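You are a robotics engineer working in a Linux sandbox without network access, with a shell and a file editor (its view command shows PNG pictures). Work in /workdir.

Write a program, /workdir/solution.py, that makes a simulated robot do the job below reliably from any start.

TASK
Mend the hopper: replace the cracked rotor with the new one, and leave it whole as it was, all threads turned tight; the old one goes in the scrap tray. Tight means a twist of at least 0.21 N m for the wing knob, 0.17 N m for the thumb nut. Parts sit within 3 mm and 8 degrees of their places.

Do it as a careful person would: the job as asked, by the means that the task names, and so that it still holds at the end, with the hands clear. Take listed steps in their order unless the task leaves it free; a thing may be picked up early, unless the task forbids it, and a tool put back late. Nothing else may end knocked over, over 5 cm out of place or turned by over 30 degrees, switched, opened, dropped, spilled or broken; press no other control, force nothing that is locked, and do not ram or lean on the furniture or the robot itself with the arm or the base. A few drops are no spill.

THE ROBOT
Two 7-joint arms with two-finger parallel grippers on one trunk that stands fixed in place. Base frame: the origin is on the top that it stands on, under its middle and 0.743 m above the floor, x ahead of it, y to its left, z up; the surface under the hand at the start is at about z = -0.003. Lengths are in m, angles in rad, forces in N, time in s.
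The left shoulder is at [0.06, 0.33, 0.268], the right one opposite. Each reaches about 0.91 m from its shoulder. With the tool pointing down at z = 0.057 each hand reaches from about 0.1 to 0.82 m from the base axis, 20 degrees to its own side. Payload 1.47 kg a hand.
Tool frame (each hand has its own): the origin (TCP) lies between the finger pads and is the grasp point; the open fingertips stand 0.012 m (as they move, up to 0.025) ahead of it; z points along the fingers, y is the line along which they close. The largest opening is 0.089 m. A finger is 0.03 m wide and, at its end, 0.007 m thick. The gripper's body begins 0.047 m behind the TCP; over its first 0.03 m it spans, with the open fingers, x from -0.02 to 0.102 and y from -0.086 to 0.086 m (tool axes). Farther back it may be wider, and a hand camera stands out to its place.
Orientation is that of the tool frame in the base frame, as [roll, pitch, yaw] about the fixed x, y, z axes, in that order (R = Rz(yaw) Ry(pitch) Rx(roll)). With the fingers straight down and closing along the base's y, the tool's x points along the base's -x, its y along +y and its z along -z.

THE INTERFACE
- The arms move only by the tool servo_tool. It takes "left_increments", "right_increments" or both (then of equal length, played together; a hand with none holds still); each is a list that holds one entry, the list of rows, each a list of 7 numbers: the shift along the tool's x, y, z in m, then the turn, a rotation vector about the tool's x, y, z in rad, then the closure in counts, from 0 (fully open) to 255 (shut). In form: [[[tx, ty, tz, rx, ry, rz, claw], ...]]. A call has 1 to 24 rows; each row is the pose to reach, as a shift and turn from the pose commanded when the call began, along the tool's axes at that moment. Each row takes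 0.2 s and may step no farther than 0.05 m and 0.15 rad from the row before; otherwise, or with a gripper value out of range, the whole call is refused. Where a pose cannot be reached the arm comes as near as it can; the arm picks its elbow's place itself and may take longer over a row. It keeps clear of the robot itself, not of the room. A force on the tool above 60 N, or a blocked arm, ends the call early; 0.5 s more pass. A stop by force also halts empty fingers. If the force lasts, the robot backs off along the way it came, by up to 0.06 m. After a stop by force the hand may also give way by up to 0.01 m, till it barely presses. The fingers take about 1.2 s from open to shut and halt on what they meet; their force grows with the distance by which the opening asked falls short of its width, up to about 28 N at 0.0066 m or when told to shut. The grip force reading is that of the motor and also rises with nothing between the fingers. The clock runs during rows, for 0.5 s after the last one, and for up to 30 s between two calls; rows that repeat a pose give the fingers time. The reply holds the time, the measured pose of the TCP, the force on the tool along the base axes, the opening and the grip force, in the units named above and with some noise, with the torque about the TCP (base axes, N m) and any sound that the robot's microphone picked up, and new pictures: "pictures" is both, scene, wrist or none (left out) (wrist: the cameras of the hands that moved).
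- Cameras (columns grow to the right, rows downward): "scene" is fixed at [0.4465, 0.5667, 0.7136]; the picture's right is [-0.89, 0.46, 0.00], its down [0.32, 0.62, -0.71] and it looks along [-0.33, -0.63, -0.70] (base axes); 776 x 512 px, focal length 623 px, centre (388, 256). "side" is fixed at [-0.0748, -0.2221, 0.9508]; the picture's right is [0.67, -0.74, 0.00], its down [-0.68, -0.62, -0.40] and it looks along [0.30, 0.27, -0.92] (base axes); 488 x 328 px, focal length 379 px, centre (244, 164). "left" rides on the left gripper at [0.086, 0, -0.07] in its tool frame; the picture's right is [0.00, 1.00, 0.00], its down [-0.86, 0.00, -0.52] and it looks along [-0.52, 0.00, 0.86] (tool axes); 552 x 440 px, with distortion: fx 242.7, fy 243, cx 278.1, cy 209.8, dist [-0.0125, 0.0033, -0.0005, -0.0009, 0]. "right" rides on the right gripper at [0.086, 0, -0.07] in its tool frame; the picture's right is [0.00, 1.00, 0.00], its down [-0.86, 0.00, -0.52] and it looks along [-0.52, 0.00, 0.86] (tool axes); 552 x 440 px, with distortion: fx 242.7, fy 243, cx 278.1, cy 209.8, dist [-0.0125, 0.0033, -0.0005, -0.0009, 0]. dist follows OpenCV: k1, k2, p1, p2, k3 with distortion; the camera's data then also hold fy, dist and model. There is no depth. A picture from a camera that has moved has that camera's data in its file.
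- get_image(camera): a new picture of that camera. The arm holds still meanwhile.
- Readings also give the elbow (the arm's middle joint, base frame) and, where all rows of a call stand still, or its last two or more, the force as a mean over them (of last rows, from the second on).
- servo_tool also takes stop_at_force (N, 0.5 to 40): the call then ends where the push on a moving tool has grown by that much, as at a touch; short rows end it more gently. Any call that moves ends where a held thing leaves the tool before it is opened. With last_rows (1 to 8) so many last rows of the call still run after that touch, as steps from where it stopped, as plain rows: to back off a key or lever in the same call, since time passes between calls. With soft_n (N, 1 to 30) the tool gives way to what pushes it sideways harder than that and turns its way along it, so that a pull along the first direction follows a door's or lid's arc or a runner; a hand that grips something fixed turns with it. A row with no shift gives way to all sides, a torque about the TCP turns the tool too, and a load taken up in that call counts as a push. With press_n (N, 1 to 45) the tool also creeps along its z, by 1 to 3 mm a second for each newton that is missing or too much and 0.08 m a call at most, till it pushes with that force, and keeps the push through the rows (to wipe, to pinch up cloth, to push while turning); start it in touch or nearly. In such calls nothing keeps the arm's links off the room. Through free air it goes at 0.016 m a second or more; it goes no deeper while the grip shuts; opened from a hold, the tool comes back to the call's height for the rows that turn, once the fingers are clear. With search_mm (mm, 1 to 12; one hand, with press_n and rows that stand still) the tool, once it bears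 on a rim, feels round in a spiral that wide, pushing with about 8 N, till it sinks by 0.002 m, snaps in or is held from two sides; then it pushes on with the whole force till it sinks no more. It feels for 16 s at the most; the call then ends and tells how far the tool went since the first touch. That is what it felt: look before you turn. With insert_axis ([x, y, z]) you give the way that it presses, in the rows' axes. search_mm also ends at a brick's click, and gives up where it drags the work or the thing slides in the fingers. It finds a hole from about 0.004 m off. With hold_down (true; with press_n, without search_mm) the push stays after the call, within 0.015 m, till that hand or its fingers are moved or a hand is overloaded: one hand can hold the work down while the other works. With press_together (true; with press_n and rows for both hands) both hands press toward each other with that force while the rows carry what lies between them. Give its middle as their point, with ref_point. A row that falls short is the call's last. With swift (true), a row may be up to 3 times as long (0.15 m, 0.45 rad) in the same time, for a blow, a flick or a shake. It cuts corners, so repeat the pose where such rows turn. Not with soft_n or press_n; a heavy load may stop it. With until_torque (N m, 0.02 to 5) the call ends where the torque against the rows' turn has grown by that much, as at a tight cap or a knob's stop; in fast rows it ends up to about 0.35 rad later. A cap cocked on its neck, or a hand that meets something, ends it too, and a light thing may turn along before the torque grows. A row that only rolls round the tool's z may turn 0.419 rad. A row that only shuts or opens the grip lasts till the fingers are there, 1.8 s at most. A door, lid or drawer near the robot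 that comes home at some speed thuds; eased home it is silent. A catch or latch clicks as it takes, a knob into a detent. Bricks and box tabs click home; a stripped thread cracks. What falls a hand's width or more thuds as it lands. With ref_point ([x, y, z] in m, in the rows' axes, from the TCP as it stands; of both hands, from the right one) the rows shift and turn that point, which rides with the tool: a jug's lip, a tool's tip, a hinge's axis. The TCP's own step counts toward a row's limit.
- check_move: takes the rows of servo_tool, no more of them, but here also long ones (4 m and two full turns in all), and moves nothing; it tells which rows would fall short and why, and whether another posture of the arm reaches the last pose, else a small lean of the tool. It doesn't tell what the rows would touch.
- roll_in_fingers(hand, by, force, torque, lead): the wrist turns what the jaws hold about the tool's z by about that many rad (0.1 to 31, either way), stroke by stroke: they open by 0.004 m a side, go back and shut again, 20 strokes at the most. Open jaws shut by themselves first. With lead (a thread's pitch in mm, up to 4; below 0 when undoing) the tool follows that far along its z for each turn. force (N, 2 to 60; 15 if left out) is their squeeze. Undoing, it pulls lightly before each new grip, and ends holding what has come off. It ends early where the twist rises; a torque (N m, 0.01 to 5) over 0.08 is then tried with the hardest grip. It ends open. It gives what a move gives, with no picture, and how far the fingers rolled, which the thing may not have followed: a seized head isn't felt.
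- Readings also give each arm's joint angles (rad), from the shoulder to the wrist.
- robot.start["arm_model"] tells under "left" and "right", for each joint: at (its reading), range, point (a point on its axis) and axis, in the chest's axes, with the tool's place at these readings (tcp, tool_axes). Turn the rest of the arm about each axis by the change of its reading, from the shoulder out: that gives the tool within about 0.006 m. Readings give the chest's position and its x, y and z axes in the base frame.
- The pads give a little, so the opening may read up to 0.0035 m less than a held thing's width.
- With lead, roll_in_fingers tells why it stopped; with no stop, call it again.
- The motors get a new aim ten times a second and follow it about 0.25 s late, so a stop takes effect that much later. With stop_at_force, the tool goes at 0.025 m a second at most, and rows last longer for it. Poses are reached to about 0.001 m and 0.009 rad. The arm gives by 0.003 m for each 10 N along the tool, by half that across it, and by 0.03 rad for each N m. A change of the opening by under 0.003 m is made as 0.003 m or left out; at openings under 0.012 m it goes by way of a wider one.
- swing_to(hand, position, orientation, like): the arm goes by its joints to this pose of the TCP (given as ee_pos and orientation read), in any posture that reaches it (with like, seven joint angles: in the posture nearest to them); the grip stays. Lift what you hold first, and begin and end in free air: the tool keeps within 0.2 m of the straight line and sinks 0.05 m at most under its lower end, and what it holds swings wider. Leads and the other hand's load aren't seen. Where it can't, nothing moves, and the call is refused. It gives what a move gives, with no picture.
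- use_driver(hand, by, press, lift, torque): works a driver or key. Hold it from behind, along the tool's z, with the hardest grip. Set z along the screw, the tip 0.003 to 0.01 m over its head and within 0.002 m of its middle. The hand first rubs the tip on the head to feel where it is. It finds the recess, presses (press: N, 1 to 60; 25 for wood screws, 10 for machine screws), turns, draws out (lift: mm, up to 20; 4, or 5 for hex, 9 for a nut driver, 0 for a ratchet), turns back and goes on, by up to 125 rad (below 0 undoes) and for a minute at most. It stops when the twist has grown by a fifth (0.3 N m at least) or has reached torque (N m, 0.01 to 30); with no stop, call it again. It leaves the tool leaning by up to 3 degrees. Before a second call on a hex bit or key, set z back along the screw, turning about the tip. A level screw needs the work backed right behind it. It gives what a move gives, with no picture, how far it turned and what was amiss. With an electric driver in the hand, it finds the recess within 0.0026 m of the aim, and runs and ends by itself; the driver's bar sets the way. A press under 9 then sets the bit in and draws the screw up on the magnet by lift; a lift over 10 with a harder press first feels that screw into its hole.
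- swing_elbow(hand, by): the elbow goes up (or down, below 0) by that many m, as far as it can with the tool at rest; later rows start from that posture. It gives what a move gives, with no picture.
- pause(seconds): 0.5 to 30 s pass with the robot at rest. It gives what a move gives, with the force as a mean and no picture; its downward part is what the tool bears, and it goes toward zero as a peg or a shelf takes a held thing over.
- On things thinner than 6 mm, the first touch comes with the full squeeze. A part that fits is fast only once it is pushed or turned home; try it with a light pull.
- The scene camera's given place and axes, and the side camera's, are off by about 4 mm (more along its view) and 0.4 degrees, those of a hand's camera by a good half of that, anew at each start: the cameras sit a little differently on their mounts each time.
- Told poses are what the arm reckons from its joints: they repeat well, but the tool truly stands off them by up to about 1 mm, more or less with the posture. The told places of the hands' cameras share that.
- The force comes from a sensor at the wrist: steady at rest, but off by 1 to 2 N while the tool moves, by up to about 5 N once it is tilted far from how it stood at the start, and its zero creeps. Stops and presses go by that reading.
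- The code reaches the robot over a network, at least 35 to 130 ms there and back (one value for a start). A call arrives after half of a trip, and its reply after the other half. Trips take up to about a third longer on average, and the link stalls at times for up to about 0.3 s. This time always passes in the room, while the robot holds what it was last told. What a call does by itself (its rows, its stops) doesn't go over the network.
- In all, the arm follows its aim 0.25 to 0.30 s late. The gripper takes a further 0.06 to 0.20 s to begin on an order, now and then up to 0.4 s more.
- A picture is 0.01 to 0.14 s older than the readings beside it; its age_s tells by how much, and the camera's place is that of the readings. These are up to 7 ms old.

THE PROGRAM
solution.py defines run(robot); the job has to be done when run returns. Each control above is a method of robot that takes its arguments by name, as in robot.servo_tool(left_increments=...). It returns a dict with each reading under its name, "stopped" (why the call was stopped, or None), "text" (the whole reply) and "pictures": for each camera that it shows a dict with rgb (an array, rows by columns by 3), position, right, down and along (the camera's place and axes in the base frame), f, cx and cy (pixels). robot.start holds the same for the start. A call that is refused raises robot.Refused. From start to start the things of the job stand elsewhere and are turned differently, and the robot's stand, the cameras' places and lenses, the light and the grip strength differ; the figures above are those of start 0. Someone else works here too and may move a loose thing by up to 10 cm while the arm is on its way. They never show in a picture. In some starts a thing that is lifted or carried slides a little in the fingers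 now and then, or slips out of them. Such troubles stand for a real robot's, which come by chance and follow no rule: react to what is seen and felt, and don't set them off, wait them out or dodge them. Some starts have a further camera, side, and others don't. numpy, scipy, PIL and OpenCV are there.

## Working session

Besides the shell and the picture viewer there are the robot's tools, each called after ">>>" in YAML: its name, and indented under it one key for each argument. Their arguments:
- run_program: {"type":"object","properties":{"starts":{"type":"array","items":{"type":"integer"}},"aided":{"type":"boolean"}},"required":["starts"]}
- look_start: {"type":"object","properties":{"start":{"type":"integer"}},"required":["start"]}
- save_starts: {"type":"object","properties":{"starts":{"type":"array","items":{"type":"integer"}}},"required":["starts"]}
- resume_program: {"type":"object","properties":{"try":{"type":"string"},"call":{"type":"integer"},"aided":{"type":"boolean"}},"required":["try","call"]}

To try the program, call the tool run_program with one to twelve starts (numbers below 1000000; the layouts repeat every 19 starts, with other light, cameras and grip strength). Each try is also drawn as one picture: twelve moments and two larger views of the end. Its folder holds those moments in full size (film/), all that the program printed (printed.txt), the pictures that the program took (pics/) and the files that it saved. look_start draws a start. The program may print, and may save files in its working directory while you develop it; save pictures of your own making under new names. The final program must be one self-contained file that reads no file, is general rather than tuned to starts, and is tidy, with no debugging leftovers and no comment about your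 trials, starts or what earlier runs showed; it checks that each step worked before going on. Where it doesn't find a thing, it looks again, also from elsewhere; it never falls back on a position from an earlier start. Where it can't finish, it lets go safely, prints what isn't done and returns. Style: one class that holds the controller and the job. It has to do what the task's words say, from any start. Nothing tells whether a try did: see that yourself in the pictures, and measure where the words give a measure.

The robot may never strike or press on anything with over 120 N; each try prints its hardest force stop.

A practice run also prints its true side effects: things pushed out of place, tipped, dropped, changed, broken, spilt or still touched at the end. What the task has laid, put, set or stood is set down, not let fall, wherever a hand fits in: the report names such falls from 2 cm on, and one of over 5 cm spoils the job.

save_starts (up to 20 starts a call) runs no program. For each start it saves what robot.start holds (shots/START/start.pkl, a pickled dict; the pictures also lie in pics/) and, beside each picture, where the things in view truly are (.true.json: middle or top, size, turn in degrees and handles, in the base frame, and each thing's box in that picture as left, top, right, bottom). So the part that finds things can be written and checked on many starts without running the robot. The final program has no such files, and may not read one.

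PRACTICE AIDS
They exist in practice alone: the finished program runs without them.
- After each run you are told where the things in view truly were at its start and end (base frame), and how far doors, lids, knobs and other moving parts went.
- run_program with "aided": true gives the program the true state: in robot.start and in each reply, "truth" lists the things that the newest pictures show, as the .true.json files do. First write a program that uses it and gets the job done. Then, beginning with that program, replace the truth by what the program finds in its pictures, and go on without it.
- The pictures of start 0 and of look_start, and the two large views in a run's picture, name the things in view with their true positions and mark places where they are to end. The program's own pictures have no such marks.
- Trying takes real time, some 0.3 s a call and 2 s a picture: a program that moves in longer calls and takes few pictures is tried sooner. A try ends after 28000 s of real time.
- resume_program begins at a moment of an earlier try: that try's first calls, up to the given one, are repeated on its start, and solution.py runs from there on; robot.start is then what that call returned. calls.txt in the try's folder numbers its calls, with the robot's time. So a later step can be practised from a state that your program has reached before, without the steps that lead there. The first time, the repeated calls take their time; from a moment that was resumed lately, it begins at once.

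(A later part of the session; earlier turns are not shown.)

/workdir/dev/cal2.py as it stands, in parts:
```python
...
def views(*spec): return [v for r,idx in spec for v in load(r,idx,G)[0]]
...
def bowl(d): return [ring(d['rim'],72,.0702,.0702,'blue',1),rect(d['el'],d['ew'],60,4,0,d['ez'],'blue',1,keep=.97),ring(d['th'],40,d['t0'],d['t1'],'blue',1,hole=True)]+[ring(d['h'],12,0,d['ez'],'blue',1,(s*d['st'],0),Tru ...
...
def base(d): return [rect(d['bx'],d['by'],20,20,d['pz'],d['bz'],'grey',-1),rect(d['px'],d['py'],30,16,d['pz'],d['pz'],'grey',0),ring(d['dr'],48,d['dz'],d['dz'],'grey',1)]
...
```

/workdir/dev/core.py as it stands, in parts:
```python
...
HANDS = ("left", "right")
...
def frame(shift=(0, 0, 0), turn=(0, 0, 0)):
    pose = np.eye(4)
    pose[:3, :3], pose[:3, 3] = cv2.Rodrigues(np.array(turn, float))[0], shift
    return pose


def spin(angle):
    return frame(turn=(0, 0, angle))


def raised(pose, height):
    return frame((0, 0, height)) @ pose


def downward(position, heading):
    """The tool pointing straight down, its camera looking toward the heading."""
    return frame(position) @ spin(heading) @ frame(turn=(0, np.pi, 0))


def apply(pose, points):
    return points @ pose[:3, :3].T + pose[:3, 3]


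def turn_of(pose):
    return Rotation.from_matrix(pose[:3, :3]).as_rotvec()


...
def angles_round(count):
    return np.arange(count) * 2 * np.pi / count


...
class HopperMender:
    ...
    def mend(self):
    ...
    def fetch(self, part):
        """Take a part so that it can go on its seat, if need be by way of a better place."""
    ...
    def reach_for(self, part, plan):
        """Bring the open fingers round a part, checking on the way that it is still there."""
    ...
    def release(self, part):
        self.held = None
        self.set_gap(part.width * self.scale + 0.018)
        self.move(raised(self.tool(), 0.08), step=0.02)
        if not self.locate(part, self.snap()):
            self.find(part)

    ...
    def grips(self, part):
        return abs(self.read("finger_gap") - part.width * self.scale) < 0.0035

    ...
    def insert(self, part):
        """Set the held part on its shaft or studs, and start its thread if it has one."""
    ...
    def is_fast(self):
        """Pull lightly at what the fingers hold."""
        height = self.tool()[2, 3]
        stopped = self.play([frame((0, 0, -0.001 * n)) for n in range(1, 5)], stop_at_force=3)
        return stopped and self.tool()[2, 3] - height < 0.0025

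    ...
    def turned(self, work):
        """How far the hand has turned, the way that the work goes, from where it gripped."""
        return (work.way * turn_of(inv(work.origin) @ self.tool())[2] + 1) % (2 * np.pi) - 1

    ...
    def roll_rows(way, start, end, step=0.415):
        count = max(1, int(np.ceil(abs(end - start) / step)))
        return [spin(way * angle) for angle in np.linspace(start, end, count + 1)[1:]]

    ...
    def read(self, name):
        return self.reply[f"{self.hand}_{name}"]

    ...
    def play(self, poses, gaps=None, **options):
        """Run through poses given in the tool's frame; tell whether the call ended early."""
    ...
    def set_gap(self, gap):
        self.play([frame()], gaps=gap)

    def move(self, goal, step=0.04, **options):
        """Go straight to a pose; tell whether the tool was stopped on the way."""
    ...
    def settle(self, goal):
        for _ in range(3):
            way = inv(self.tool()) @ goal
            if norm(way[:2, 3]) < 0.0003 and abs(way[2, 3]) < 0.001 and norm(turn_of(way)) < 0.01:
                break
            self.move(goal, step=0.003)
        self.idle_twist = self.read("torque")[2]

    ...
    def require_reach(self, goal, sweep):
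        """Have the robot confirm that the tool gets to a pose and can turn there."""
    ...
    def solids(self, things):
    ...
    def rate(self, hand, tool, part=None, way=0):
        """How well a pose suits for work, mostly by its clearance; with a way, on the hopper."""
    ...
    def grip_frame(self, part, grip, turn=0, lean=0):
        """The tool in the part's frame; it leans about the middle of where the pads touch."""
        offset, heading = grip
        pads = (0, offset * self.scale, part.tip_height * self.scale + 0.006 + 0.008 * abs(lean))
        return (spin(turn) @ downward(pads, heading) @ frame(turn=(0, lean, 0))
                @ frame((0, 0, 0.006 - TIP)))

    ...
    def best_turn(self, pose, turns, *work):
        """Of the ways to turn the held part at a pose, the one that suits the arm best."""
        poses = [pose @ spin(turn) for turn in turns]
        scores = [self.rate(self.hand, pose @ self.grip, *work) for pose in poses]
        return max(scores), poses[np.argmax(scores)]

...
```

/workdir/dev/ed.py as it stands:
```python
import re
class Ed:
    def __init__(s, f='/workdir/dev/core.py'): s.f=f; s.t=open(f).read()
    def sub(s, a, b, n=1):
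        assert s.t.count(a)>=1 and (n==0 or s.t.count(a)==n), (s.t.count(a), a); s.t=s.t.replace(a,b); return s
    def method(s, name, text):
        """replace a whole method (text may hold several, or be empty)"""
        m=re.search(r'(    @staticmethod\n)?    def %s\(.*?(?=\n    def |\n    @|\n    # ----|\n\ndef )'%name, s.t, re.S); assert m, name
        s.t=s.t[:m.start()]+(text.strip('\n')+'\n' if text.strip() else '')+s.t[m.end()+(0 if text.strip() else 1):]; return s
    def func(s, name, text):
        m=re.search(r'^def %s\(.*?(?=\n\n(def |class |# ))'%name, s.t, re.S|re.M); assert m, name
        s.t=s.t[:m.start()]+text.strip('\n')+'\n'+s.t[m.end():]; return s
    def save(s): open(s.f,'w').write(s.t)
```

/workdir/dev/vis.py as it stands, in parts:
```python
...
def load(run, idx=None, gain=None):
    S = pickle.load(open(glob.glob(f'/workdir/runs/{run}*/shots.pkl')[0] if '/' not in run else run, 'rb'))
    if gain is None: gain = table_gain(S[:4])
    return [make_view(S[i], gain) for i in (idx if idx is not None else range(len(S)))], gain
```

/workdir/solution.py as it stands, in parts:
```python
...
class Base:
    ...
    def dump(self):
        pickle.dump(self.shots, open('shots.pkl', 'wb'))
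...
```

```bash
cd /workdir/dev; python - <<'E'
from ed import Ed
e=Ed()
e.sub('''        seat_turns=angles_round(2),
        thread=Record(length=5.8, turns=6.5, span=(-0.41, 0.41), spare=0, opening=29,
                      strokes=4, step=0.06, tight=0.17, aim=0.21, proofs=3))''','''        seat_turns=np.add.outer([0, 0.15, -0.15, 0.3, -0.3, 0.45, -0.45], [0, np.pi]).ravel(),
        thread=Record(length=5.8, turns=6.5, engaged=6.5, span=(-0.41, 0.41), window=0.56, spare=0,
                      opening=29, strokes=4, step=0.06, tight=0.17, aim=0.21, proofs=3))''')
e.sub('''Record(length=6, turns=6.5, span=(0, np.pi), spare=1.0, opening=52,
                      strokes=1,''','''Record(length=6, turns=6.5, engaged=6.5, span=(0, np.pi), window=np.inf, spare=1,
                      opening=52, strokes=1,''')
e.sub('''# span the given angles from the grip, with some spare turn for tightening.''','''# span the given angles from the grip, with some spare turn for tightening; the fingers stay
# within a window of angles from square to the hopper, where they clear the bowl.''')
e.method('install','''
    def install(self, part):
        if part.seated:
            origin = self.reach_for(part, self.choose_grasp(part, way=1))
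        else:
            self.fetch(part)
            origin = self.insert(part)
        if part.thread:
            self.screw_home(part, origin)
        self.release(part)
''')
e.sub("        self.settle(part.pose @ plan.grip)\n","        self.settle(part.pose @ plan.grip)\n        return self.tool()\n")
e.method('take','''
    def take(self, part, plan):
        origin = self.reach_for(part, plan)
        if part.seated and part.thread:
            self.unscrew(part, origin)
            grip = self.grip_frame(part, part.grips[0])
        else:
            grip = inv(part.pose) @ origin
        self.set_gap(0)
        self.require_grip(part)
        if self.move(raised(self.tool(), 0.02), stop_at_force=7):
            raise RuntimeError(f"the {part.name} does not come away")
        self.held, self.grip, part.seated = part, grip, False
        self.move(raised(self.tool(), 0.03), step=0.01)
''')
e.method('grips','''
    def require_grip(self, part):
        if abs(self.read("finger_gap") - part.width * self.scale) > 0.0035:
            raise RuntimeError(f"the fingers do not hold the {part.name}")
''')
e.method('seat','''
    def seat(self, part):
        """Where a part sits on the hopper, as far down its thread as it is screwed."""
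        thread = part.thread
        proud = thread.length * np.clip(1 - thread.engaged / thread.turns, 0, 1) if thread else 0
        return self.base.pose @ frame(self.scale * np.add(part.seat, (0, 0, proud)))
''')
e.sub("        proud = part.thread.length * self.scale if part.thread else 0\n","")
e.sub("self.best_turn(raised(self.seat(part), proud), ","self.best_turn(self.seat(part), ")
e.sub("self.require_reach(goal, self.sweep(part, 1))","self.require_reach(goal, self.sweep(part, 1, goal))")
e.sub("None, self.seat(part), True\n                return\n","None, self.seat(part), True\n                return goal\n")
e.sub("        self.reached = goal\n","")
e.sub('        self.idle_twist = self.read("torque")[2]\n',"")
e.sub("self.start_thread(part)):","self.start_thread(part, goal)):")
e.method('start_thread','''
    def start_thread(self, part, origin):
        """Turn the part back and then on, pressing lightly; tell whether the thread has caught."""
        back, ahead = self.span(part, 1, origin)
        poses = self.roll_rows(1, 0, back) + self.roll_rows(1, back, back + min(ahead - back, 0.9), 0.2)
        self.play([frame((0, 0, 0.0001 * n)) @ pose for n, pose in enumerate(poses)])
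        return self.is_fast()
''')
e.method('unscrew','''
    def begin_work(self, part, way, origin):
        """What turning a part needs to know. The fingers are open, so the twist felt is zero."""
        return Record(part=part, thread=part.thread, way=way, origin=origin,
                      span=self.span(part, way, origin), zero=self.read("torque")[2])

    def unscrew(self, part, origin):
        work, thread = self.begin_work(part, -1, origin), part.thread
        self.set_gap(0)
        self.require_grip(part)
        twists = self.wrench(work, 0.1, lambda twists: len(twists) > 6 and max(twists[-6:]) < 0.08)
        if max(twists[-6:]) >= 0.08:
            raise RuntimeError(f"the {part.name} does not come loose")
        self.play(self.roll_rows(-1, 0, max(work.span[1] - self.turned(work), 0)))
        thread.engaged -= work.span[1] / (2 * np.pi)
        while thread.engaged > 0.5 or self.is_fast():
            if thread.engaged < -thread.turns:
                thread.engaged = thread.turns / 2
                raise RuntimeError(f"the {part.name} does not come off its thread")
            self.strokes(work)
        thread.engaged = 0
''')
e.method('screw_home','''
    def screw_home(self, part, origin):
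        thread, work = part.thread, self.begin_work(part, 1, origin)
        self.set_gap(0)
        self.require_grip(part)
        snug = self.play(self.roll_rows(1, 0, max(work.span[1] - self.turned(work), 0), 0.2),
                         until_torque=0.1)
        self.set_gap(thread.opening * self.scale)
        tool = self.tool()
        self.settle(downward((*self.seat(part)[:2, 3], tool[2, 3]), heading_of(tool)))
        work = self.begin_work(part, 1, origin)
        while not snug:
            if thread.engaged > 2 * thread.turns:
                thread.engaged = thread.turns / 2
                raise RuntimeError(f"the {part.name} does not draw tight")
            snug = self.strokes(work)
        thread.engaged = thread.turns
        self.set_gap(0)
        twists = self.wrench(
            work, thread.step, lambda twists: sum(t >= thread.aim for t in twists) >= thread.proofs)
        part.pose = self.seat(part)
        if max(twists) < thread.tight + 0.01:
            raise RuntimeError(f"the {part.name} took only {max(twists):.2f} N m")
''')
e.method('regrip','''
    def regrip(self, work, gap, strokes=0):
        """Open, turn back and grip again at the part's height, after so many quick strokes."""
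        grasp = self.seat(work.part) @ self.grip_frame(work.part, work.part.grips[0])
        advance = frame((0, 0, np.clip(self.tool()[2, 3] - grasp[2, 3], -0.002, 0.002)))
        back, ahead = np.array(work.span) - min(self.turned(work), work.span[1] + 0.05)
        rows, at = [], 0
        for stroke in range(strokes + 1):
            if stroke:
                rows += [(pose, gap) for pose in self.roll_rows(work.way, back, ahead)]
                at = ahead
            poses = [spin(work.way * at)] + self.roll_rows(work.way, at, back)
            rows += [(pose, work.thread.opening * self.scale) for pose in poses] + [(poses[-1], gap)]
        self.play([frame()] + [advance @ pose for pose, _ in rows],
                  gaps=[rows[0][1]] + [gap for _, gap in rows])
''')
e.method('strokes','''
    def strokes(self, work):
        """Turn the part on by a few light strokes; tell whether the last one met resistance."""
        span = work.span[1] - work.span[0]
        self.regrip(work, work.part.width * self.scale - 0.0045, work.thread.strokes - 1)
        self.require_grip(work.part)
        work.thread.engaged += work.way * work.thread.strokes * span / (2 * np.pi)
        work.part.pose = self.seat(work.part)
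        if work.way < 0:
            return self.play(self.roll_rows(-1, 0, span))
        return self.play(self.roll_rows(1, 0, span, 0.06 + span / 20), gaps=0, until_torque=0.1)
''')
e.method('wrench','''
    def wrench(self, work, step, enough):
        """Turn in small steps with the hardest grip; give the twists felt, at rest, on the way."""
        end = work.span[1] + (work.thread.spare if work.way > 0 else 0)
        twists = []
        while len(twists) < 60 and not enough(twists):
            if self.turned(work) + step > end + 0.03:
                self.regrip(work, 0)
            self.play([spin(work.way * step)], gaps=0)
            twists.append(work.way * (self.read("torque")[2] - work.zero))
        return twists
''')
e.method('sweep','''
    def span(self, part, way, tool):
        """From and to which angle, counted the way that a part is turned, its strokes go."""
        askew = way * ((heading_of(self.base.pose) - heading_of(tool) + np.pi / 2) % np.pi - np.pi / 2)
        return np.clip(part.thread.span, -part.thread.window - askew, part.thread.window - askew)

    def sweep(self, part, way, tool):
        """Between which angles the tool turns to do up (way 1) or undo (way -1) a part."""
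        if not (way and part.thread):
            return 0, 0
        return way * (self.span(part, way, tool) + (0, part.thread.spare if way > 0 else 0))
''')
e.sub("sweep = self.sweep(part, way)\n","sweep = self.sweep(part, way, tool)\n")
e.sub("1 + int(abs(sweep[1] - sweep[0]) / 0.4))","1 + int(np.ceil(np.ptp(sweep) / 0.42)))")
e.sub("""        return score - 0.018 * (hand != "left") - 0.008 * blinded - 0.3 * stretch - 0.0005 * turning""","""        cramp = np.ptp(part.thread.span) - np.ptp(self.span(part, way, tool)) if any(sweep) else 0
        return (score - 0.018 * (hand != "left") - 0.008 * blinded - 0.3 * stretch
                - 0.0005 * turning - 0.03 * cramp)""")
e.method('choose_grasp','''
    def choose_grasp(self, part, way=-1, prospects=None):
        """The best hand and grip. Prospects tell how well each of them suits the part's seat."""
        way = way if part.seated else 0
        turns = min(part.loose_turns, part.seat_turns, key=len) if way else part.loose_turns
        leans = [0, 0.25, -0.25, 0.45, -0.45, 0.65, -0.65]
        if way or prospects:
            leans = leans[:3 if part is self.new else 1]
        best = None
        for lean in leans:
            if best and best.score > 0.02 - 0.02 * abs(lean):
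                break
            for hand, (number, grip), turn in product(HANDS, enumerate(part.grips), turns):
                grip = self.grip_frame(part, grip, turn, lean)
                score = self.rate(hand, part.pose @ grip, part, way) - 0.02 * abs(lean)
                if prospects:
                    score = min(score, prospects[hand, number]) + 0.01 * score
                if best is None or score > best.score + 0.0002:
                    best = Record(score=score, hand=hand, grip=grip,
                                  sweep=self.sweep(part, way, part.pose @ grip))
        return best
''')
e.sub("        return max(scores), poses[np.argmax(scores)]","        return max(scores), poses[np.argmax(np.array(scores) > max(scores) - 0.0002)]")
e.sub("self.play([frame()] * 2, press_n=4.5, search_mm=3)","self.play([frame()] * 2, press_n=4.5, search_mm=3,\n                          insert_axis=(-self.tool()[2, :3]).tolist())")
e.sub('''def apart(''','''def heading_of(pose):
    """Which way a thing's x, or a downward tool's camera, points; told by their y."""
    return np.arctan2(-pose[0, 1], pose[1, 1])


def apart(''')
e.sub("        heading = np.arctan2(-goal[0, 1], goal[1, 1])\n        angles = np.array([side * bearing, 0, 0, 2.2, 0, 1, side * (bearing - heading) + np.pi])","        roll = side * (bearing - heading_of(goal)) + np.pi\n        angles = np.array([side * bearing, 0, 0, 2.2, 0, 1, roll])")
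e.sub("spin(np.arctan2(self.grip[0, 1], self.grip[1, 1]))","spin(-heading_of(self.grip))")
e.save()
E
python t2.py | cut -c1-150
cat > debug.py <<'E'


# ======== development layer ========
import pickle, time, os, sys, traceback
NAMES = {'hopper': 'hopper base', 'bowl': 'hopper bowl', 'new rotor': 'rotor'}
class Spy:
    def __init__(s, robot): s.r, s.start, s.Refused, s.n, s.m, s.truth, s.last = robot, robot.start, robot.Refused, 0, None, [], None
    def __getattr__(s, name):
        def call(**kw):
            s.n += 1; who = [f.name for f in traceback.extract_stack()[:-1] if f.name not in ('play', 'move', 'picture', 'snap', 'wrapped')][-1]
            try: r = getattr(s.r, name)(**kw)
            except s.Refused as e: s.m.log(f'  !! {name} refused: {e}'); raise
            h = s.m.hand
            if name == 'get_image': s.truth = r.get('truth', [])
            elif name == 'check_move':
                if 'every row' not in r['text']: s.m.log('  !! check ' + r['text'][:300].replace('\n', ' | '))
            elif name != 'pause':
                st = (r['stopped'] or '').replace('stopped in row', 'SR').replace('the force on the tool changed by as much as was asked', 'force').replace(f' ({h} hand)', '').split('; the commanded')[0]
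                ex = [l for l in r['text'].split('\n') if l and not l.startswith(('left_', 'right_', 'chest', 't:', 'stopped', 'head')) and 'joints allow' not in l]
                R = Rotation.from_euler('xyz', r[h + '_orientation']).as_matrix()
                s.m.log(f"  #{s.n} {r['t']:.0f}s {who} {h[0]} {(np.array(r[h+'_ee_pos'])*1000).round(1).tolist()} y{np.degrees(heading_of(R)):.0f} F{r[h+'_ft_force']} Tz{r[h+'_torque'][2]} g{r[h+'_finger_gap']*1000:.1f}/{r[h+'_gripper_force']} {st} {'!! ' + str(ex) if ex else ''}".replace(', ', ','))
            return r
        return call
class Dev(HopperMender):
    def __init__(s, robot):
        super().__init__(robot); robot.m = s; s.nview = 0
    def log(s, t):
        with open('log.txt', 'a') as f: f.write(t + '\n')
    def state(s): return {k: v for k, v in s.__dict__.items() if k not in ('robot', 'reply')}
    def attempt(s, text, step, *a):
        s.log(f'== {text} (call {s.robot.n})'); pickle.dump(s.state(), open(f'state_{s.robot.n}.pkl', 'wb'))
        def wrapped(*a):
            try: step(*a)
            except (RuntimeError, s.robot.Refused) as e: s.log(f'!! TROUBLE {e}'); raise
        return super().attempt(text, wrapped, *a)
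    def picture(s):
        v = super().picture(); s.nview += 1; v.n = s.nview; v.truth = s.robot.truth
        os.makedirs('v', exist_ok=True); d = dict(v.__dict__); d['rgb'] = cv2.imencode('.png', v.rgb)[1]
        pickle.dump((s.state(), d), open(f'v/{v.n}.pkl', 'wb')); return v
    def err(s, t, v):
        T = [x for x in v.truth if x['name'] == NAMES.get(t.name, t.name) and 'centre' in x]
        if not T: return f'{t.name} at {(t.pose[:3,3]*1000).round()} no truth'
        hgt = t.solids[:, 4].max() * s.scale if t.name != 'wing knob' else 19.7 * s.scale; c = apply(t.pose, np.array([0, 0, hgt / 2]))
        x = min(T, key=lambda x: norm(c - x['centre'])); p = 360 / t.symmetry
        return f"{t.name} err {((c - x['centre'])*1000).round(1).tolist()} {(np.degrees(heading_of(t.pose)) - x['yaw'] + p/2) % p - p/2:.1f}d tilt {np.degrees(np.arccos(min(1,t.pose[2,2]))):.0f}/{x['tilt']}".replace(', ', ',')
    def fit(s, things, views, *a, **k):
        q = super().fit(things, views, *a, **k); s.qs = getattr(s, 'qs', []) + [round(float(q), 2)]; return q
    def locate(s, t, v, *a, **k):
        s.qs = []; p = t.pose; ok = super().locate(t, v, *a, **k)
        s.log(f" v{v.n} locate {'' if ok else '!! FAILED '}{s.err(t, v)} moved {apart(p, t.pose)*1000:.1f} q{s.qs[:12]}"); return ok
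    def see_held(s, v, *a, **k):
        s.qs = []; g = s.grip; r = super().see_held(v, *a, **k); d = (inv(s.grip) - inv(g))[:3, 3]
        s.log(f" v{v.n} held {s.err(s.held, v)} slid {(d*1000).round(1).tolist()} q{s.qs}"); return r
    def calibrate(s, views, *a, **k):
        s.qs = []; super().calibrate(views, *a, **k); m = s.arms[s.hand].mount
        s.log(f" cal {s.hand} {s.err(s.base, views[-1])} q{s.qs} table {s.table*1000:.1f} s {s.scale*1000:.3f} mount {(m[:3,3]*1000).round(1)} {np.degrees(turn_of(m)).round(2)}")
    def wrench(s, *a):
        t = super().wrench(*a); s.log(' twists ' + ' '.join(f'{x*100:.0f}' for x in t)); return t
    def sink(s, part, goal, *a):
        ok = super().sink(part, goal, *a); s.log(f" sink {'' if ok else '!! FAILED '}{((s.tool() - goal)[:3,3]*1000).round(1).tolist()}"); return ok
    def choose_grasp(s, part, *a, **k):
        p = super().choose_grasp(part, *a, **k); T = part.pose @ p.grip
        s.log(f" plan {part.name} {p.hand} score {p.score*1000:.0f} head {np.degrees(heading_of(T)):.0f} lean {np.degrees(np.arccos(np.clip(-T[2,2],-1,1))):.0f}"); return p
def resumed(robot, path):
    spy = Spy(robot); m = Dev.__new__(Dev); m.__dict__.update(pickle.load(open(path, 'rb'))); m.robot, m.reply, spy.m = spy, robot.start, m
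    spy.n = int(path.split('_')[-1][:-4]); return m
def run(robot):
    m = Dev(Spy(robot))
    try: m.mend()
    except Exception: m.log(traceback.format_exc()); raise
E
cat > build.sh <<'E'
#!/bin/bash
cd /workdir; cat dev/core.py dev/debug.py $@ > solution.py; python -m py_compile solution.py; python -m pyflakes dev/core.py 2>/dev/null
E
chmod +x build.sh; ./build.sh; head -12 ../runs/021_start0/calls.txt
```

```text
0 L29>39cm L27>28cm L29>49cm L29>40cm L29>30 | L29(29) L28(27) L29(29) L29(29) L28(27) 1s
1 L29>16cm L27>15cm L29>42cm L29>15cm L30>30 | L30(30) L28(28) L29(29) L29(29) L28(27) 1s
2 L29>15cm R2B>19cm L30>41cm L30>17cm L30>30 | L25/14(30) L28(28) L30(30) L29(29) R2(2) 1s
3 L28>12cm L30>16cm L30>35cm L28>15cm L30>30 | L25/14(30) L30(30) L30(30) L29(29) L30(30) 2s
4 L0>16cm L28>17cm L30>44cm L30>32cm L30>29 | L30(30) L28(28) L30(30) L1(0) L29(28) 1s
5 L29>13cm R2B>17cm L30>20cm L29>21cm L30>30 | L25/14(30) L30(30) L30(30) L29(29) R2(2) 2s
6 L29>13cm L18>19cm L30>46cm L30>14cm L30>30 | L30(30) L28(28) L30(30) L29(29) L18(18) 1s
7 L29>13cm L28>11cm L29>37cm L29>17cm L30>30 | R-28(30) RESTAGE L11/26 L28(28) L30(29) L30(29) L28(28) 3s
8 L29>15cm L28>12cm L29>42cm L29>41cm L30>30 | R-29/14(30) RESTAGE L7/26 L28(28) L30(29) L29(29) L28(28) 2s
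9 L3>17cm R11>16cm L30>45cm L29>16cm L30>30 | L30(30) L30(30) L30(30) L3(3) R11(11) 1s
10 L29>16cm L28>11cm L29>46cm L29>16cm L30>30 | L25/14(30) L27(28) L30(29) L29(29) L28(28) 1s
11 L20B>15cm L28>10cm L30>39cm L30>17cm L30>30 | L30(30) L28(28) L30(30) L20(20) L29(28) 1s
12 L28>13cm L29>19cm L30>36cm L28>18cm L30>30 | L25/14(30) L28(30) L28(30) L29(28) L30(30) 1s
13 L14>12cm R-3B>16cm L30>38cm L29>18cm L30>30 | L30(30) L25(25) L30(30) L14(14) R-3(-3) 1s
14 L29>14cm L28>20cm L29>26cm L27>30cm L30>30 | L30(30) L30(30) L29(29) L29(29) L28(28) 1s
15 L15B>23cm L22>16cm L30>38cm L30>30cm L30>30 | R-9(30) RESTAGE L19/26 L29(28) L30(30) L16(15) L22(22) 2s
16 L22B>19cm L30>15cm L30>37cm L30>21cm L30>30 | L25/14(30) L28(28) L30(30) L22(22) L30(30) 1s
17 L29>26cm L28>14cm L29>47cm L29>29cm L29>30 | L25/14(29) L28(28) L29(29) L29(29) L28(28) 1s
18 L11>9cm R11>9cm L30>44cm L28>29cm L30>30 | L11/14(30) L27(30) L30(30) L12(11) R8(11) 2s
1 1.0 s servo_tool
2 2.1 s servo_tool
3 5.6 s swing_to
4 9.4 s swing_to
5 10.5 s pause
6 10.6 s get_image
7 13.1 s swing_to
8 14.2 s pause
9 14.3 s get_image
10 16.4 s swing_to
11 17.5 s pause
12 17.6 s get_image
```

```bash
cd /workdir; ls; ls dev runs | head -80; cat dev/build.sh; sed -n 1,420p dev/core.py
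```

```text
__pycache__
dev
pics
runs
shots
solution.py
start0
dev:
base.py
build.sh
cal1.py
cal2.py
common.py
core.py
debug.py
e1.py
e10.py
e11.py
e12.py
e13.py
e14.py
e15.py
e16.py
e17.py
e18.py
e2.py
e3.py
e4.py
e5.py
e6.py
e7.py
e8.py
e9.py
ed.py
kin.py
last.sh
mont.py
off.py
pick.py
t1.py
t2.py
v.py
vis.py
z.py

runs:
002_start0
003_start0
004_start0
005_start0
006_start0
007_start0
008_start0
009_start0
010_start0
011_start0
012_start0
013_start0
014_start0
015_start0
016_start0
017_start0
018_start0
020_start2
020_start8
021_start0
021_start1
021_start10
021_start11
021_start2
021_start3
021_start4
021_start5
021_start6
021_start7
021_start8
021_start9
#!/bin/bash
cd /workdir; cat dev/core.py dev/debug.py $@ > solution.py; python -m py_compile solution.py; python -m pyflakes dev/core.py 2>/dev/null
"""Mend the hopper: replace its cracked rotor with the new one.

Things are found by matching their outlines with the edges in the hand cameras' pictures.
Poses are 4x4 frames. Shapes are in nominal mm about the middle of a thing's foot; their
common scale, the table's height and how each camera sits on its mount are measured first.
"""
from itertools import product
from types import SimpleNamespace as Record

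import cv2
import numpy as np
from numpy.linalg import inv, norm
from scipy import ndimage
from scipy.spatial.transform import Rotation

HANDS = ("left", "right")
FULL_GAP = 0.0887
TIP = 0.0255  # the nearly shut fingertips stand this far ahead of the TCP
HAND_BALLS = np.array([  # x, y, z, radius in the tool frame
    [0, 0.022, 0.012, 0.014], [0, -0.022, 0.012, 0.014], [0, 0.034, -0.025, 0.02],
    [0, -0.034, -0.025, 0.02], [0, 0.048, -0.07, 0.025], [0, -0.048, -0.07, 0.025],
    [0, 0, -0.12, 0.045], [0, 0, -0.19, 0.045], [0.08, 0, -0.082, 0.032], [0.06, 0, -0.12, 0.035]])
MAST = [(0, 0, 0.065, 0, 0.075, 0), (0.055, 0, 0.04, 0, 0.12, 0), (0, 0, 0.03, 0, 1.5, 0)]
SURVEY = [(0.40, 0.30, 0.34), (0.40, -0.02, 0.34), (0.25, -0.02, 0.32), (0.25, 0.34, 0.32)]
AMPLE = 0.03  # more clearance than this is no better
TALLEST, SLOPE = 0.3, 0.28  # how high other things on the table may be, and how they lean back
MAP_CORNER, MAP_CELLS, MAP_STEP = np.array([-0.1, -0.6]), (180, 290), 0.005

GREY, BLUE, YELLOW, RED = range(4)
GOOD_MATCH = 0.55  # share of a visible outline that has to lie on edges
ON_TABLE = [0.004, 0.004, 0, 0, 0, 0.1]  # doubt about a pose: shifts, then turns
IN_HAND = [0.004, 0.004, 0.003, 0.08, 0.08, 0.1]
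CAMERA_DOUBT = [0.003] * 3 + [0.005] * 3


def frame(shift=(0, 0, 0), turn=(0, 0, 0)):
    pose = np.eye(4)
    pose[:3, :3], pose[:3, 3] = cv2.Rodrigues(np.array(turn, float))[0], shift
    return pose


def spin(angle):
    return frame(turn=(0, 0, angle))


def raised(pose, height):
    return frame((0, 0, height)) @ pose


def downward(position, heading):
    """The tool pointing straight down, its camera looking toward the heading."""
    return frame(position) @ spin(heading) @ frame(turn=(0, np.pi, 0))


def apply(pose, points):
    return points @ pose[:3, :3].T + pose[:3, 3]


def turn_of(pose):
    return Rotation.from_matrix(pose[:3, :3]).as_rotvec()


def heading_of(pose):
    """Which way a thing's x, or a downward tool's camera, points; told by their y."""
    return np.arctan2(-pose[0, 1], pose[1, 1])


def apart(pose, other):
    return norm(pose[:2, 3] - other[:2, 3])


def angles_round(count):
    return np.arange(count) * 2 * np.pi / count


def ring(radius, count, edge, at=(0, 0)):
    """Outline rows: x, y, outward normal, then the edge (foot, top, colour, sign of its step).

    A negative radius gives a hole.
    """
    normals = np.c_[np.cos(angles_round(count)), np.sin(angles_round(count))]
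    return np.c_[at + radius * normals, normals, np.tile(edge, (count, 1))]


def oblong(half_x, half_y, spacing, edge, at=(0, 0), corner=1.0):
    """Outline rows of a rectangle without its corners."""
    rows = []
    for side in (1, -1):
        xs, ys = (np.linspace(corner - half, half - corner, 2 + int(2 * half / spacing))
                  for half in (half_x, half_y))
        rows += [(at[0] + x, at[1] + side * half_y, 0, side, *edge) for x in xs]
        rows += [(at[0] + side * half_x, at[1] + y, side, 0, *edge) for y in ys]
    return np.array(rows)


def make_thing(name, outlines, solids, symmetry, **more):
    """Solids are upright tubes: x, y, radius, foot, top, inner radius."""
    return Record(name=name, outline=np.vstack(outlines), solids=np.array(solids, float),
                  symmetry=symmetry, pose=None, seated=False, **more)


def make_base():
    return make_thing(
        "hopper",
        [oblong(60.1, 57.85, 6, (6.8, 48.8, GREY, -1), corner=6),
         oblong(113.4, 63, 7, (6.8, 6.8, GREY, 0), corner=4), ring(45, 36, (49.7, 49.7, GREY, 1))],
        [(x, y, 33, 7, 49.5, 0) for x in (-32, 32) for y in (-30, 30)]
        + [(x, 0, 7, 7, 63, 0) for x in (-95.5, 95.5)]
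        + [(x, y, 42, 0, 7, 0) for x in (-82, 82) for y in (-32, 32)] + [(0, 0, 6, 50, 81, 0)], 2)


# A part is gripped over its width, with the fingertips at tip_height, by one of its grips
# (sideways offset, heading), turned by one of loose_turns. It goes on its seat turned by one
# of seat_turns, and sinks by lead_in once it is in line. A thread is worked in strokes that
# span the given angles from the grip, with some spare turn for tightening; the fingers stay
# within a window of angles from square to the hopper, where they clear the bowl.
def make_nut(side):
    return make_thing(
        "thumb nut",
        [ring(11.1, 32, (4.6, 14.1, YELLOW, 1)), ring(-2.5, 12, (14.1, 14.1, YELLOW, 1))],
        [(0, 0, 12.5, 0, 14.1, 0)], 360, seat=(95.5 * side, 0, 53.2), lead_in=3.6,
        width=23, tip_height=3.5, grips=[(0, 0)], loose_turns=angles_round(24),
        seat_turns=np.add.outer([0, 0.15, -0.15, 0.3, -0.3, 0.45, -0.45], [0, np.pi]).ravel(),
        thread=Record(length=5.8, turns=6.5, engaged=6.5, span=(-0.41, 0.41), window=0.56, spare=0,
                      opening=29, strokes=4, step=0.06, tight=0.17, aim=0.21, proofs=3))


def make_knob():
    body = ring(9.9, 28, (0, 16.7, RED, 1))
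    wings = oblong(19.3, 3, 2, (3.9, 16.1, RED, 1), corner=1.5)
    return make_thing(
        "wing knob", [body[abs(body[:, 1]) > 5], wings[abs(wings[:, 0]) > 13.5]],
        [(0, 0, 11, 0, 18, 0), (14, 0, 6, 4, 16, 0), (-14, 0, 6, 4, 16, 0)], 2,
        seat=(0, 0, 72.7), lead_in=2.9, width=20.2, tip_height=3.5, grips=[(0, 0)],
        loose_turns=angles_round(2), seat_turns=angles_round(24),
        thread=Record(length=6, turns=6.5, engaged=6.5, span=(0, np.pi), window=np.inf, spare=1,
                      opening=52, strokes=1, step=0.025, tight=0.21, aim=0.32, proofs=1))


def make_bowl():
    ears = oblong(107.4, 11.85, 3, (0, 3.6, BLUE, 1), corner=2)
    return make_thing(
        "bowl",
        [ring(59, 60, (70.2, 70.2, BLUE, 1)), ring(-40.2, 30, (8, 9.5, BLUE, 1)),
         ears[abs(ears[:, 0]) > 64]]
        + [ring(-3.6, 10, (0, 3.6, BLUE, 1), (x, 0)) for x in (-95.5, 95.5)],
        [(0, 0, 61, 35, 70.2, 54), (0, 0, 56, 9, 35, 50), (0, 0, 55, 0, 9, 41.5)]
        + [(x, 0, 14, 0, 3.6, 0) for x in (-97, -80, -63, 63, 80, 97)], 2,
        seat=(0, 0, 49.6), lead_in=13, width=5, tip_height=53.5,
        grips=list(product((58, -58), angles_round(2))), loose_turns=[0], seat_turns=[0],
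        thread=None)


def make_rotor(name):
    face, top = (5, 5.1, GREY, 0), (22.7, 22.7, GREY, 0)
    holes = [ring(-12.1, 14, face, at) for at in ring(28.4, 6, face)[:, :2]]
    return make_thing(
        name, [ring(44, 48, face), ring(12.7, 16, top), ring(-4.6, 6, top), *holes],
        [(0, 0, 45, 0, 5.1, 0), (0, 0, 14.5, 0, 22.7, 0)], 6, seat=(0, 0, 49.6), lead_in=19,
        width=26.5, tip_height=9, grips=[(0, 0)], loose_turns=angles_round(24),
        seat_turns=angles_round(6), thread=None)


def make_tray(half_x, half_y, height):
    rim = oblong(half_x, half_y, 6, (height / 3, height, YELLOW, 1), corner=18)
    solids = [(x * (half_x - 30), y * (half_y - 30), 36, 0, height, 0)
              for x, y in product((-1, 0, 1), repeat=2)]
    return make_thing("scrap tray", [rim], solids, 2)


class HopperMender:
    """Sees, plans and moves. A step that goes wrong raises RuntimeError and is tried anew."""

    def __init__(self, robot):
        self.robot, self.reply = robot, robot.start
        self.arms = {hand: self.read_arm(hand) for hand in HANDS}
        self.hand = "left"  # the one at work; the other waits out of the way
        self.held = None
        self.grip = None  # the tool in the frame of what it holds
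        self.scale = 0.001  # metres per nominal mm
        self.table = 0.0
        self.room = self.tall_room = None  # maps of the distance to unknown things
        self.out_of_reach = []
        self.base, self.bowl, self.knob = make_base(), make_bowl(), make_knob()
        self.nuts = [make_nut(1), make_nut(-1)]
        self.old, self.new = make_rotor("cracked rotor"), make_rotor("new rotor")
        self.tray = None
        self.things = [self.base, self.bowl, *self.nuts, self.knob, self.old, self.new]

    # ---- The job ----

    def mend(self):
        steps = [("look over the table", self.survey, None)]
        steps += [(f"take off the {part.name}", self.set_aside, part)
                  for part in (*self.nuts, self.bowl, self.knob)]
        steps += [("put the cracked rotor in the scrap tray", self.scrap, self.old)]
        steps += [(f"fit the {part.name}", self.install, part)
                  for part in (self.new, self.knob, self.bowl, *self.nuts)]
        for number, (text, step, part) in enumerate(steps):
            if not self.attempt(text, step, *([part] if part else [])):
                print("Not done: " + "; ".join(text for text, _, _ in steps[number:]) + ".")
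                break
        else:
            print("The hopper is mended.")
        self.attempt("move the hand clear", self.park)

    def attempt(self, text, step, *arguments):
        for _ in range(6):
            try:
                step(*arguments)
                return True
            except (RuntimeError, self.robot.Refused) as trouble:
                print(f"Trying to {text}: {trouble}")
                self.let_go()
        return False

    def let_go(self):
        """Back away with an empty hand, setting down whatever it still holds."""
        for action in (self.withdraw, self.put_on_table, self.lower_here, self.withdraw):
            try:
                if self.held or action == self.withdraw:
                    action()
            except (RuntimeError, self.robot.Refused) as trouble:
                print(f"Letting go: {trouble}")

    def set_aside(self, part):
        self.take(part, self.choose_grasp(part))
        self.put_on_table()

    def scrap(self, part):
        self.take(part, self.choose_grasp(part))
        for _ in range(3):
            expected = self.tray.pose
            _, pose = self.best_turn(raised(self.tray.pose, 0.004), angles_round(12), self.tray)
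            self.travel(raised(pose @ self.grip, 0.11))
            view = self.snap()
            self.see_held(view)
            if not self.locate(self.tray, view):
                self.find(self.tray)
            elif apart(self.tray.pose, expected) < 0.006:
                break
        self.set_down(pose)
        if not self.locate(self.tray, self.snap()):
            self.find(self.tray)
        if apart(part.pose, self.tray.pose) > 0.03:
            raise RuntimeError("it does not lie in the tray")

    def install(self, part):
        if part.seated:
            origin = self.reach_for(part, self.choose_grasp(part, way=1))
        else:
            self.fetch(part)
            origin = self.insert(part)
        if part.thread:
            self.screw_home(part, origin)
        self.release(part)

    def fetch(self, part):
        """Take a part so that it can go on its seat, if need be by way of a better place."""
        prospects = {}
        for hand, (number, grip) in product(HANDS, enumerate(part.grips)):
            tools = [self.seat(part) @ self.grip_frame(part, grip, turn) for turn in part.seat_turns]
            prospects[hand, number] = max(self.rate(hand, tool, part, 1) for tool in tools)
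        plan = self.choose_grasp(part, prospects=prospects)
        if plan.score < min(0.005, max(prospects.values()) - 0.01):
            self.take(part, self.choose_grasp(part))
            self.put_on_table(also_for=max(prospects, key=prospects.get)[0])
            plan = self.choose_grasp(part, prospects=prospects)
        self.take(part, plan)

    # ---- Taking and setting down ----

    def reach_for(self, part, plan):
        """Bring the open fingers round a part, checking on the way that it is still there."""
        self.use(plan.hand)
        self.set_gap(part.width * self.scale + 0.018)
        expected = part.pose
        self.travel(raised(part.pose @ plan.grip, 0.07))
        if not self.locate(part, self.snap()):
            self.find(part)
            self.travel(raised(part.pose @ plan.grip, 0.07))
        if apart(part.pose, expected) > 0.012:
            raise RuntimeError(f"the {part.name} has moved")
        self.require_reach(part.pose @ plan.grip, plan.sweep)
        self.move(raised(part.pose @ plan.grip, 0.035), stop_at_force=5)
        if self.move(part.pose @ plan.grip, stop_at_force=4):
            raise RuntimeError(f"the fingers met something over the {part.name}")
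        expected = part.pose
        if not self.locate(part, self.snap()) or apart(part.pose, expected) > 0.005:
            raise RuntimeError(f"the {part.name} is not between the fingers")
        self.settle(part.pose @ plan.grip)
        return self.tool()

    def take(self, part, plan):
        origin = self.reach_for(part, plan)
        if part.seated and part.thread:
            self.unscrew(part, origin)
            grip = self.grip_frame(part, part.grips[0])
        else:
            grip = inv(part.pose) @ origin
        self.set_gap(0)
        self.require_grip(part)
        if self.move(raised(self.tool(), 0.02), stop_at_force=7):
            raise RuntimeError(f"the {part.name} does not come away")
        self.held, self.grip, part.seated = part, grip, False
        self.move(raised(self.tool(), 0.03), step=0.01)

    def put_on_table(self, also_for=None):
        pose = self.free_spot({self.hand, also_for or self.hand})
        self.travel(raised(pose @ self.grip, 0.05))
        self.see_held(self.snap())
        self.set_down(pose)

    def set_down(self, pose):
        part = self.held
        if self.touch_down(pose @ self.grip, 0.012) > 0.006:
            raise RuntimeError(f"something is in the way of the {part.name}")
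        part.pose = pose
        self.release(part)

    def touch_down(self, goal, margin):
        """Lower the tool till it bears on something; give how far over the goal it ends."""
        if not self.move(raised(goal, margin), stop_at_force=4):
            self.move(raised(goal, -margin), step=0.002, stop_at_force=2)
        return self.tool()[2, 3] - goal[2, 3]

    def release(self, part):
        self.held = None
        self.set_gap(part.width * self.scale + 0.018)
        self.move(raised(self.tool(), 0.08), step=0.02)
        if not self.locate(part, self.snap()):
            self.find(part)

    def withdraw(self):
        if not self.held:
            self.set_gap(max(self.read("finger_gap"), 0.04))
        self.move(raised(self.tool(), max(0, self.table + 0.19 - self.tool()[2, 3])), step=0.02)

    def lower_here(self):
        self.move(raised(self.tool(), self.table - self.tool()[2, 3]), stop_at_force=3)
        self.held = None

    def require_grip(self, part):
        if abs(self.read("finger_gap") - part.width * self.scale) > 0.0035:
            raise RuntimeError(f"the fingers do not hold the {part.name}")

    # ---- Fitting and threads ----

    def seat(self, part):
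        """Where a part sits on the hopper, as far down its thread as it is screwed."""
        thread = part.thread
        proud = thread.length * np.clip(1 - thread.engaged / thread.turns, 0, 1) if thread else 0
        return self.base.pose @ frame(self.scale * np.add(part.seat, (0, 0, proud)))

    def insert(self, part):
        """Set the held part on its shaft or studs, and start its thread if it has one."""
        lead_in = part.lead_in * self.scale
        for _ in range(3):
            if part.symmetry > 100:
                self.grip = spin(-heading_of(self.grip)) @ self.grip
            _, pose = self.best_turn(self.seat(part), part.seat_turns, part, 1)
            on_base, expected = inv(self.base.pose) @ pose, self.base.pose
            self.travel(raised(pose @ self.grip, lead_in + 0.04))
            view = self.snap()
            self.see_held(view)
            if not self.locate(self.base, view):
                self.find(self.base)
                continue
            if apart(self.base.pose, expected) > 0.012:
                continue
            goal = self.base.pose @ on_base @ self.grip
            self.require_reach(goal, self.sweep(part, 1, goal))
            if self.sink(part, goal, lead_in) and (not part.thread or self.start_thread(part, goal)):
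                self.held, part.pose, part.seated = None, self.seat(part), True
                return goal
            self.move(raised(self.tool(), lead_in + 0.03), step=0.01)
        raise RuntimeError(f"the {part.name} does not go on")

    def sink(self, part, goal, lead_in):
        """Lower the part onto its seat, feeling round for it if it bears on the rim."""
        self.move(raised(goal, lead_in + 0.02), stop_at_force=4)
        if not self.move(raised(goal, lead_in + 0.003), stop_at_force=4):
            self.settle(raised(goal, lead_in + 0.003))
        limit = goal[2, 3] + min(lead_in / 2, 0.003)
        self.move(raised(self.tool(), goal[2, 3] - 0.004 - self.tool()[2, 3]), step=0.002,
                  stop_at_force=2)
        if self.tool()[2, 3] > limit:
            if part.thread:
                self.play([frame((7e-5 * n * np.cos(0.8 * n), 7e-5 * n * np.sin(0.8 * n), 0))
                           for n in range(1, 25)], press_n=2.5, soft_n=1.5)
            else:
                self.play([frame()] * 2, press_n=4.5, search_mm=3,
                          insert_axis=(-self.tool()[2, :3]).tolist())
        return goal[2, 3] - 0.003 < self.tool()[2, 3] <= limit

    def start_thread(self, part, origin):
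        """Turn the part back and then on, pressing lightly; tell whether the thread has caught."""
        back, ahead = self.span(part, 1, origin)
        poses = self.roll_rows(1, 0, back) + self.roll_rows(1, back, back + min(ahead - back, 0.9), 0.2)
        self.play([frame((0, 0, 0.0001 * n)) @ pose for n, pose in enumerate(poses)])
        return self.is_fast()

    def is_fast(self):
        """Pull lightly at what the fingers hold."""
        height = self.tool()[2, 3]
        stopped = self.play([frame((0, 0, -0.001 * n)) for n in range(1, 5)], stop_at_force=3)
        return stopped and self.tool()[2, 3] - height < 0.0025

    def begin_work(self, part, way, origin):
        """What turning a part needs to know. The fingers are open, so the twist felt is zero."""
        return Record(part=part, thread=part.thread, way=way, origin=origin,
                      span=self.span(part, way, origin), zero=self.read("torque")[2])

    def unscrew(self, part, origin):
        work, thread = self.begin_work(part, -1, origin), part.thread
        self.set_gap(0)
        self.require_grip(part)
        twists = self.wrench(work, 0.1, lambda twists: len(twists) > 6 and max(twists[-6:]) < 0.08)
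        if max(twists[-6:]) >= 0.08:
            raise RuntimeError(f"the {part.name} does not come loose")
```

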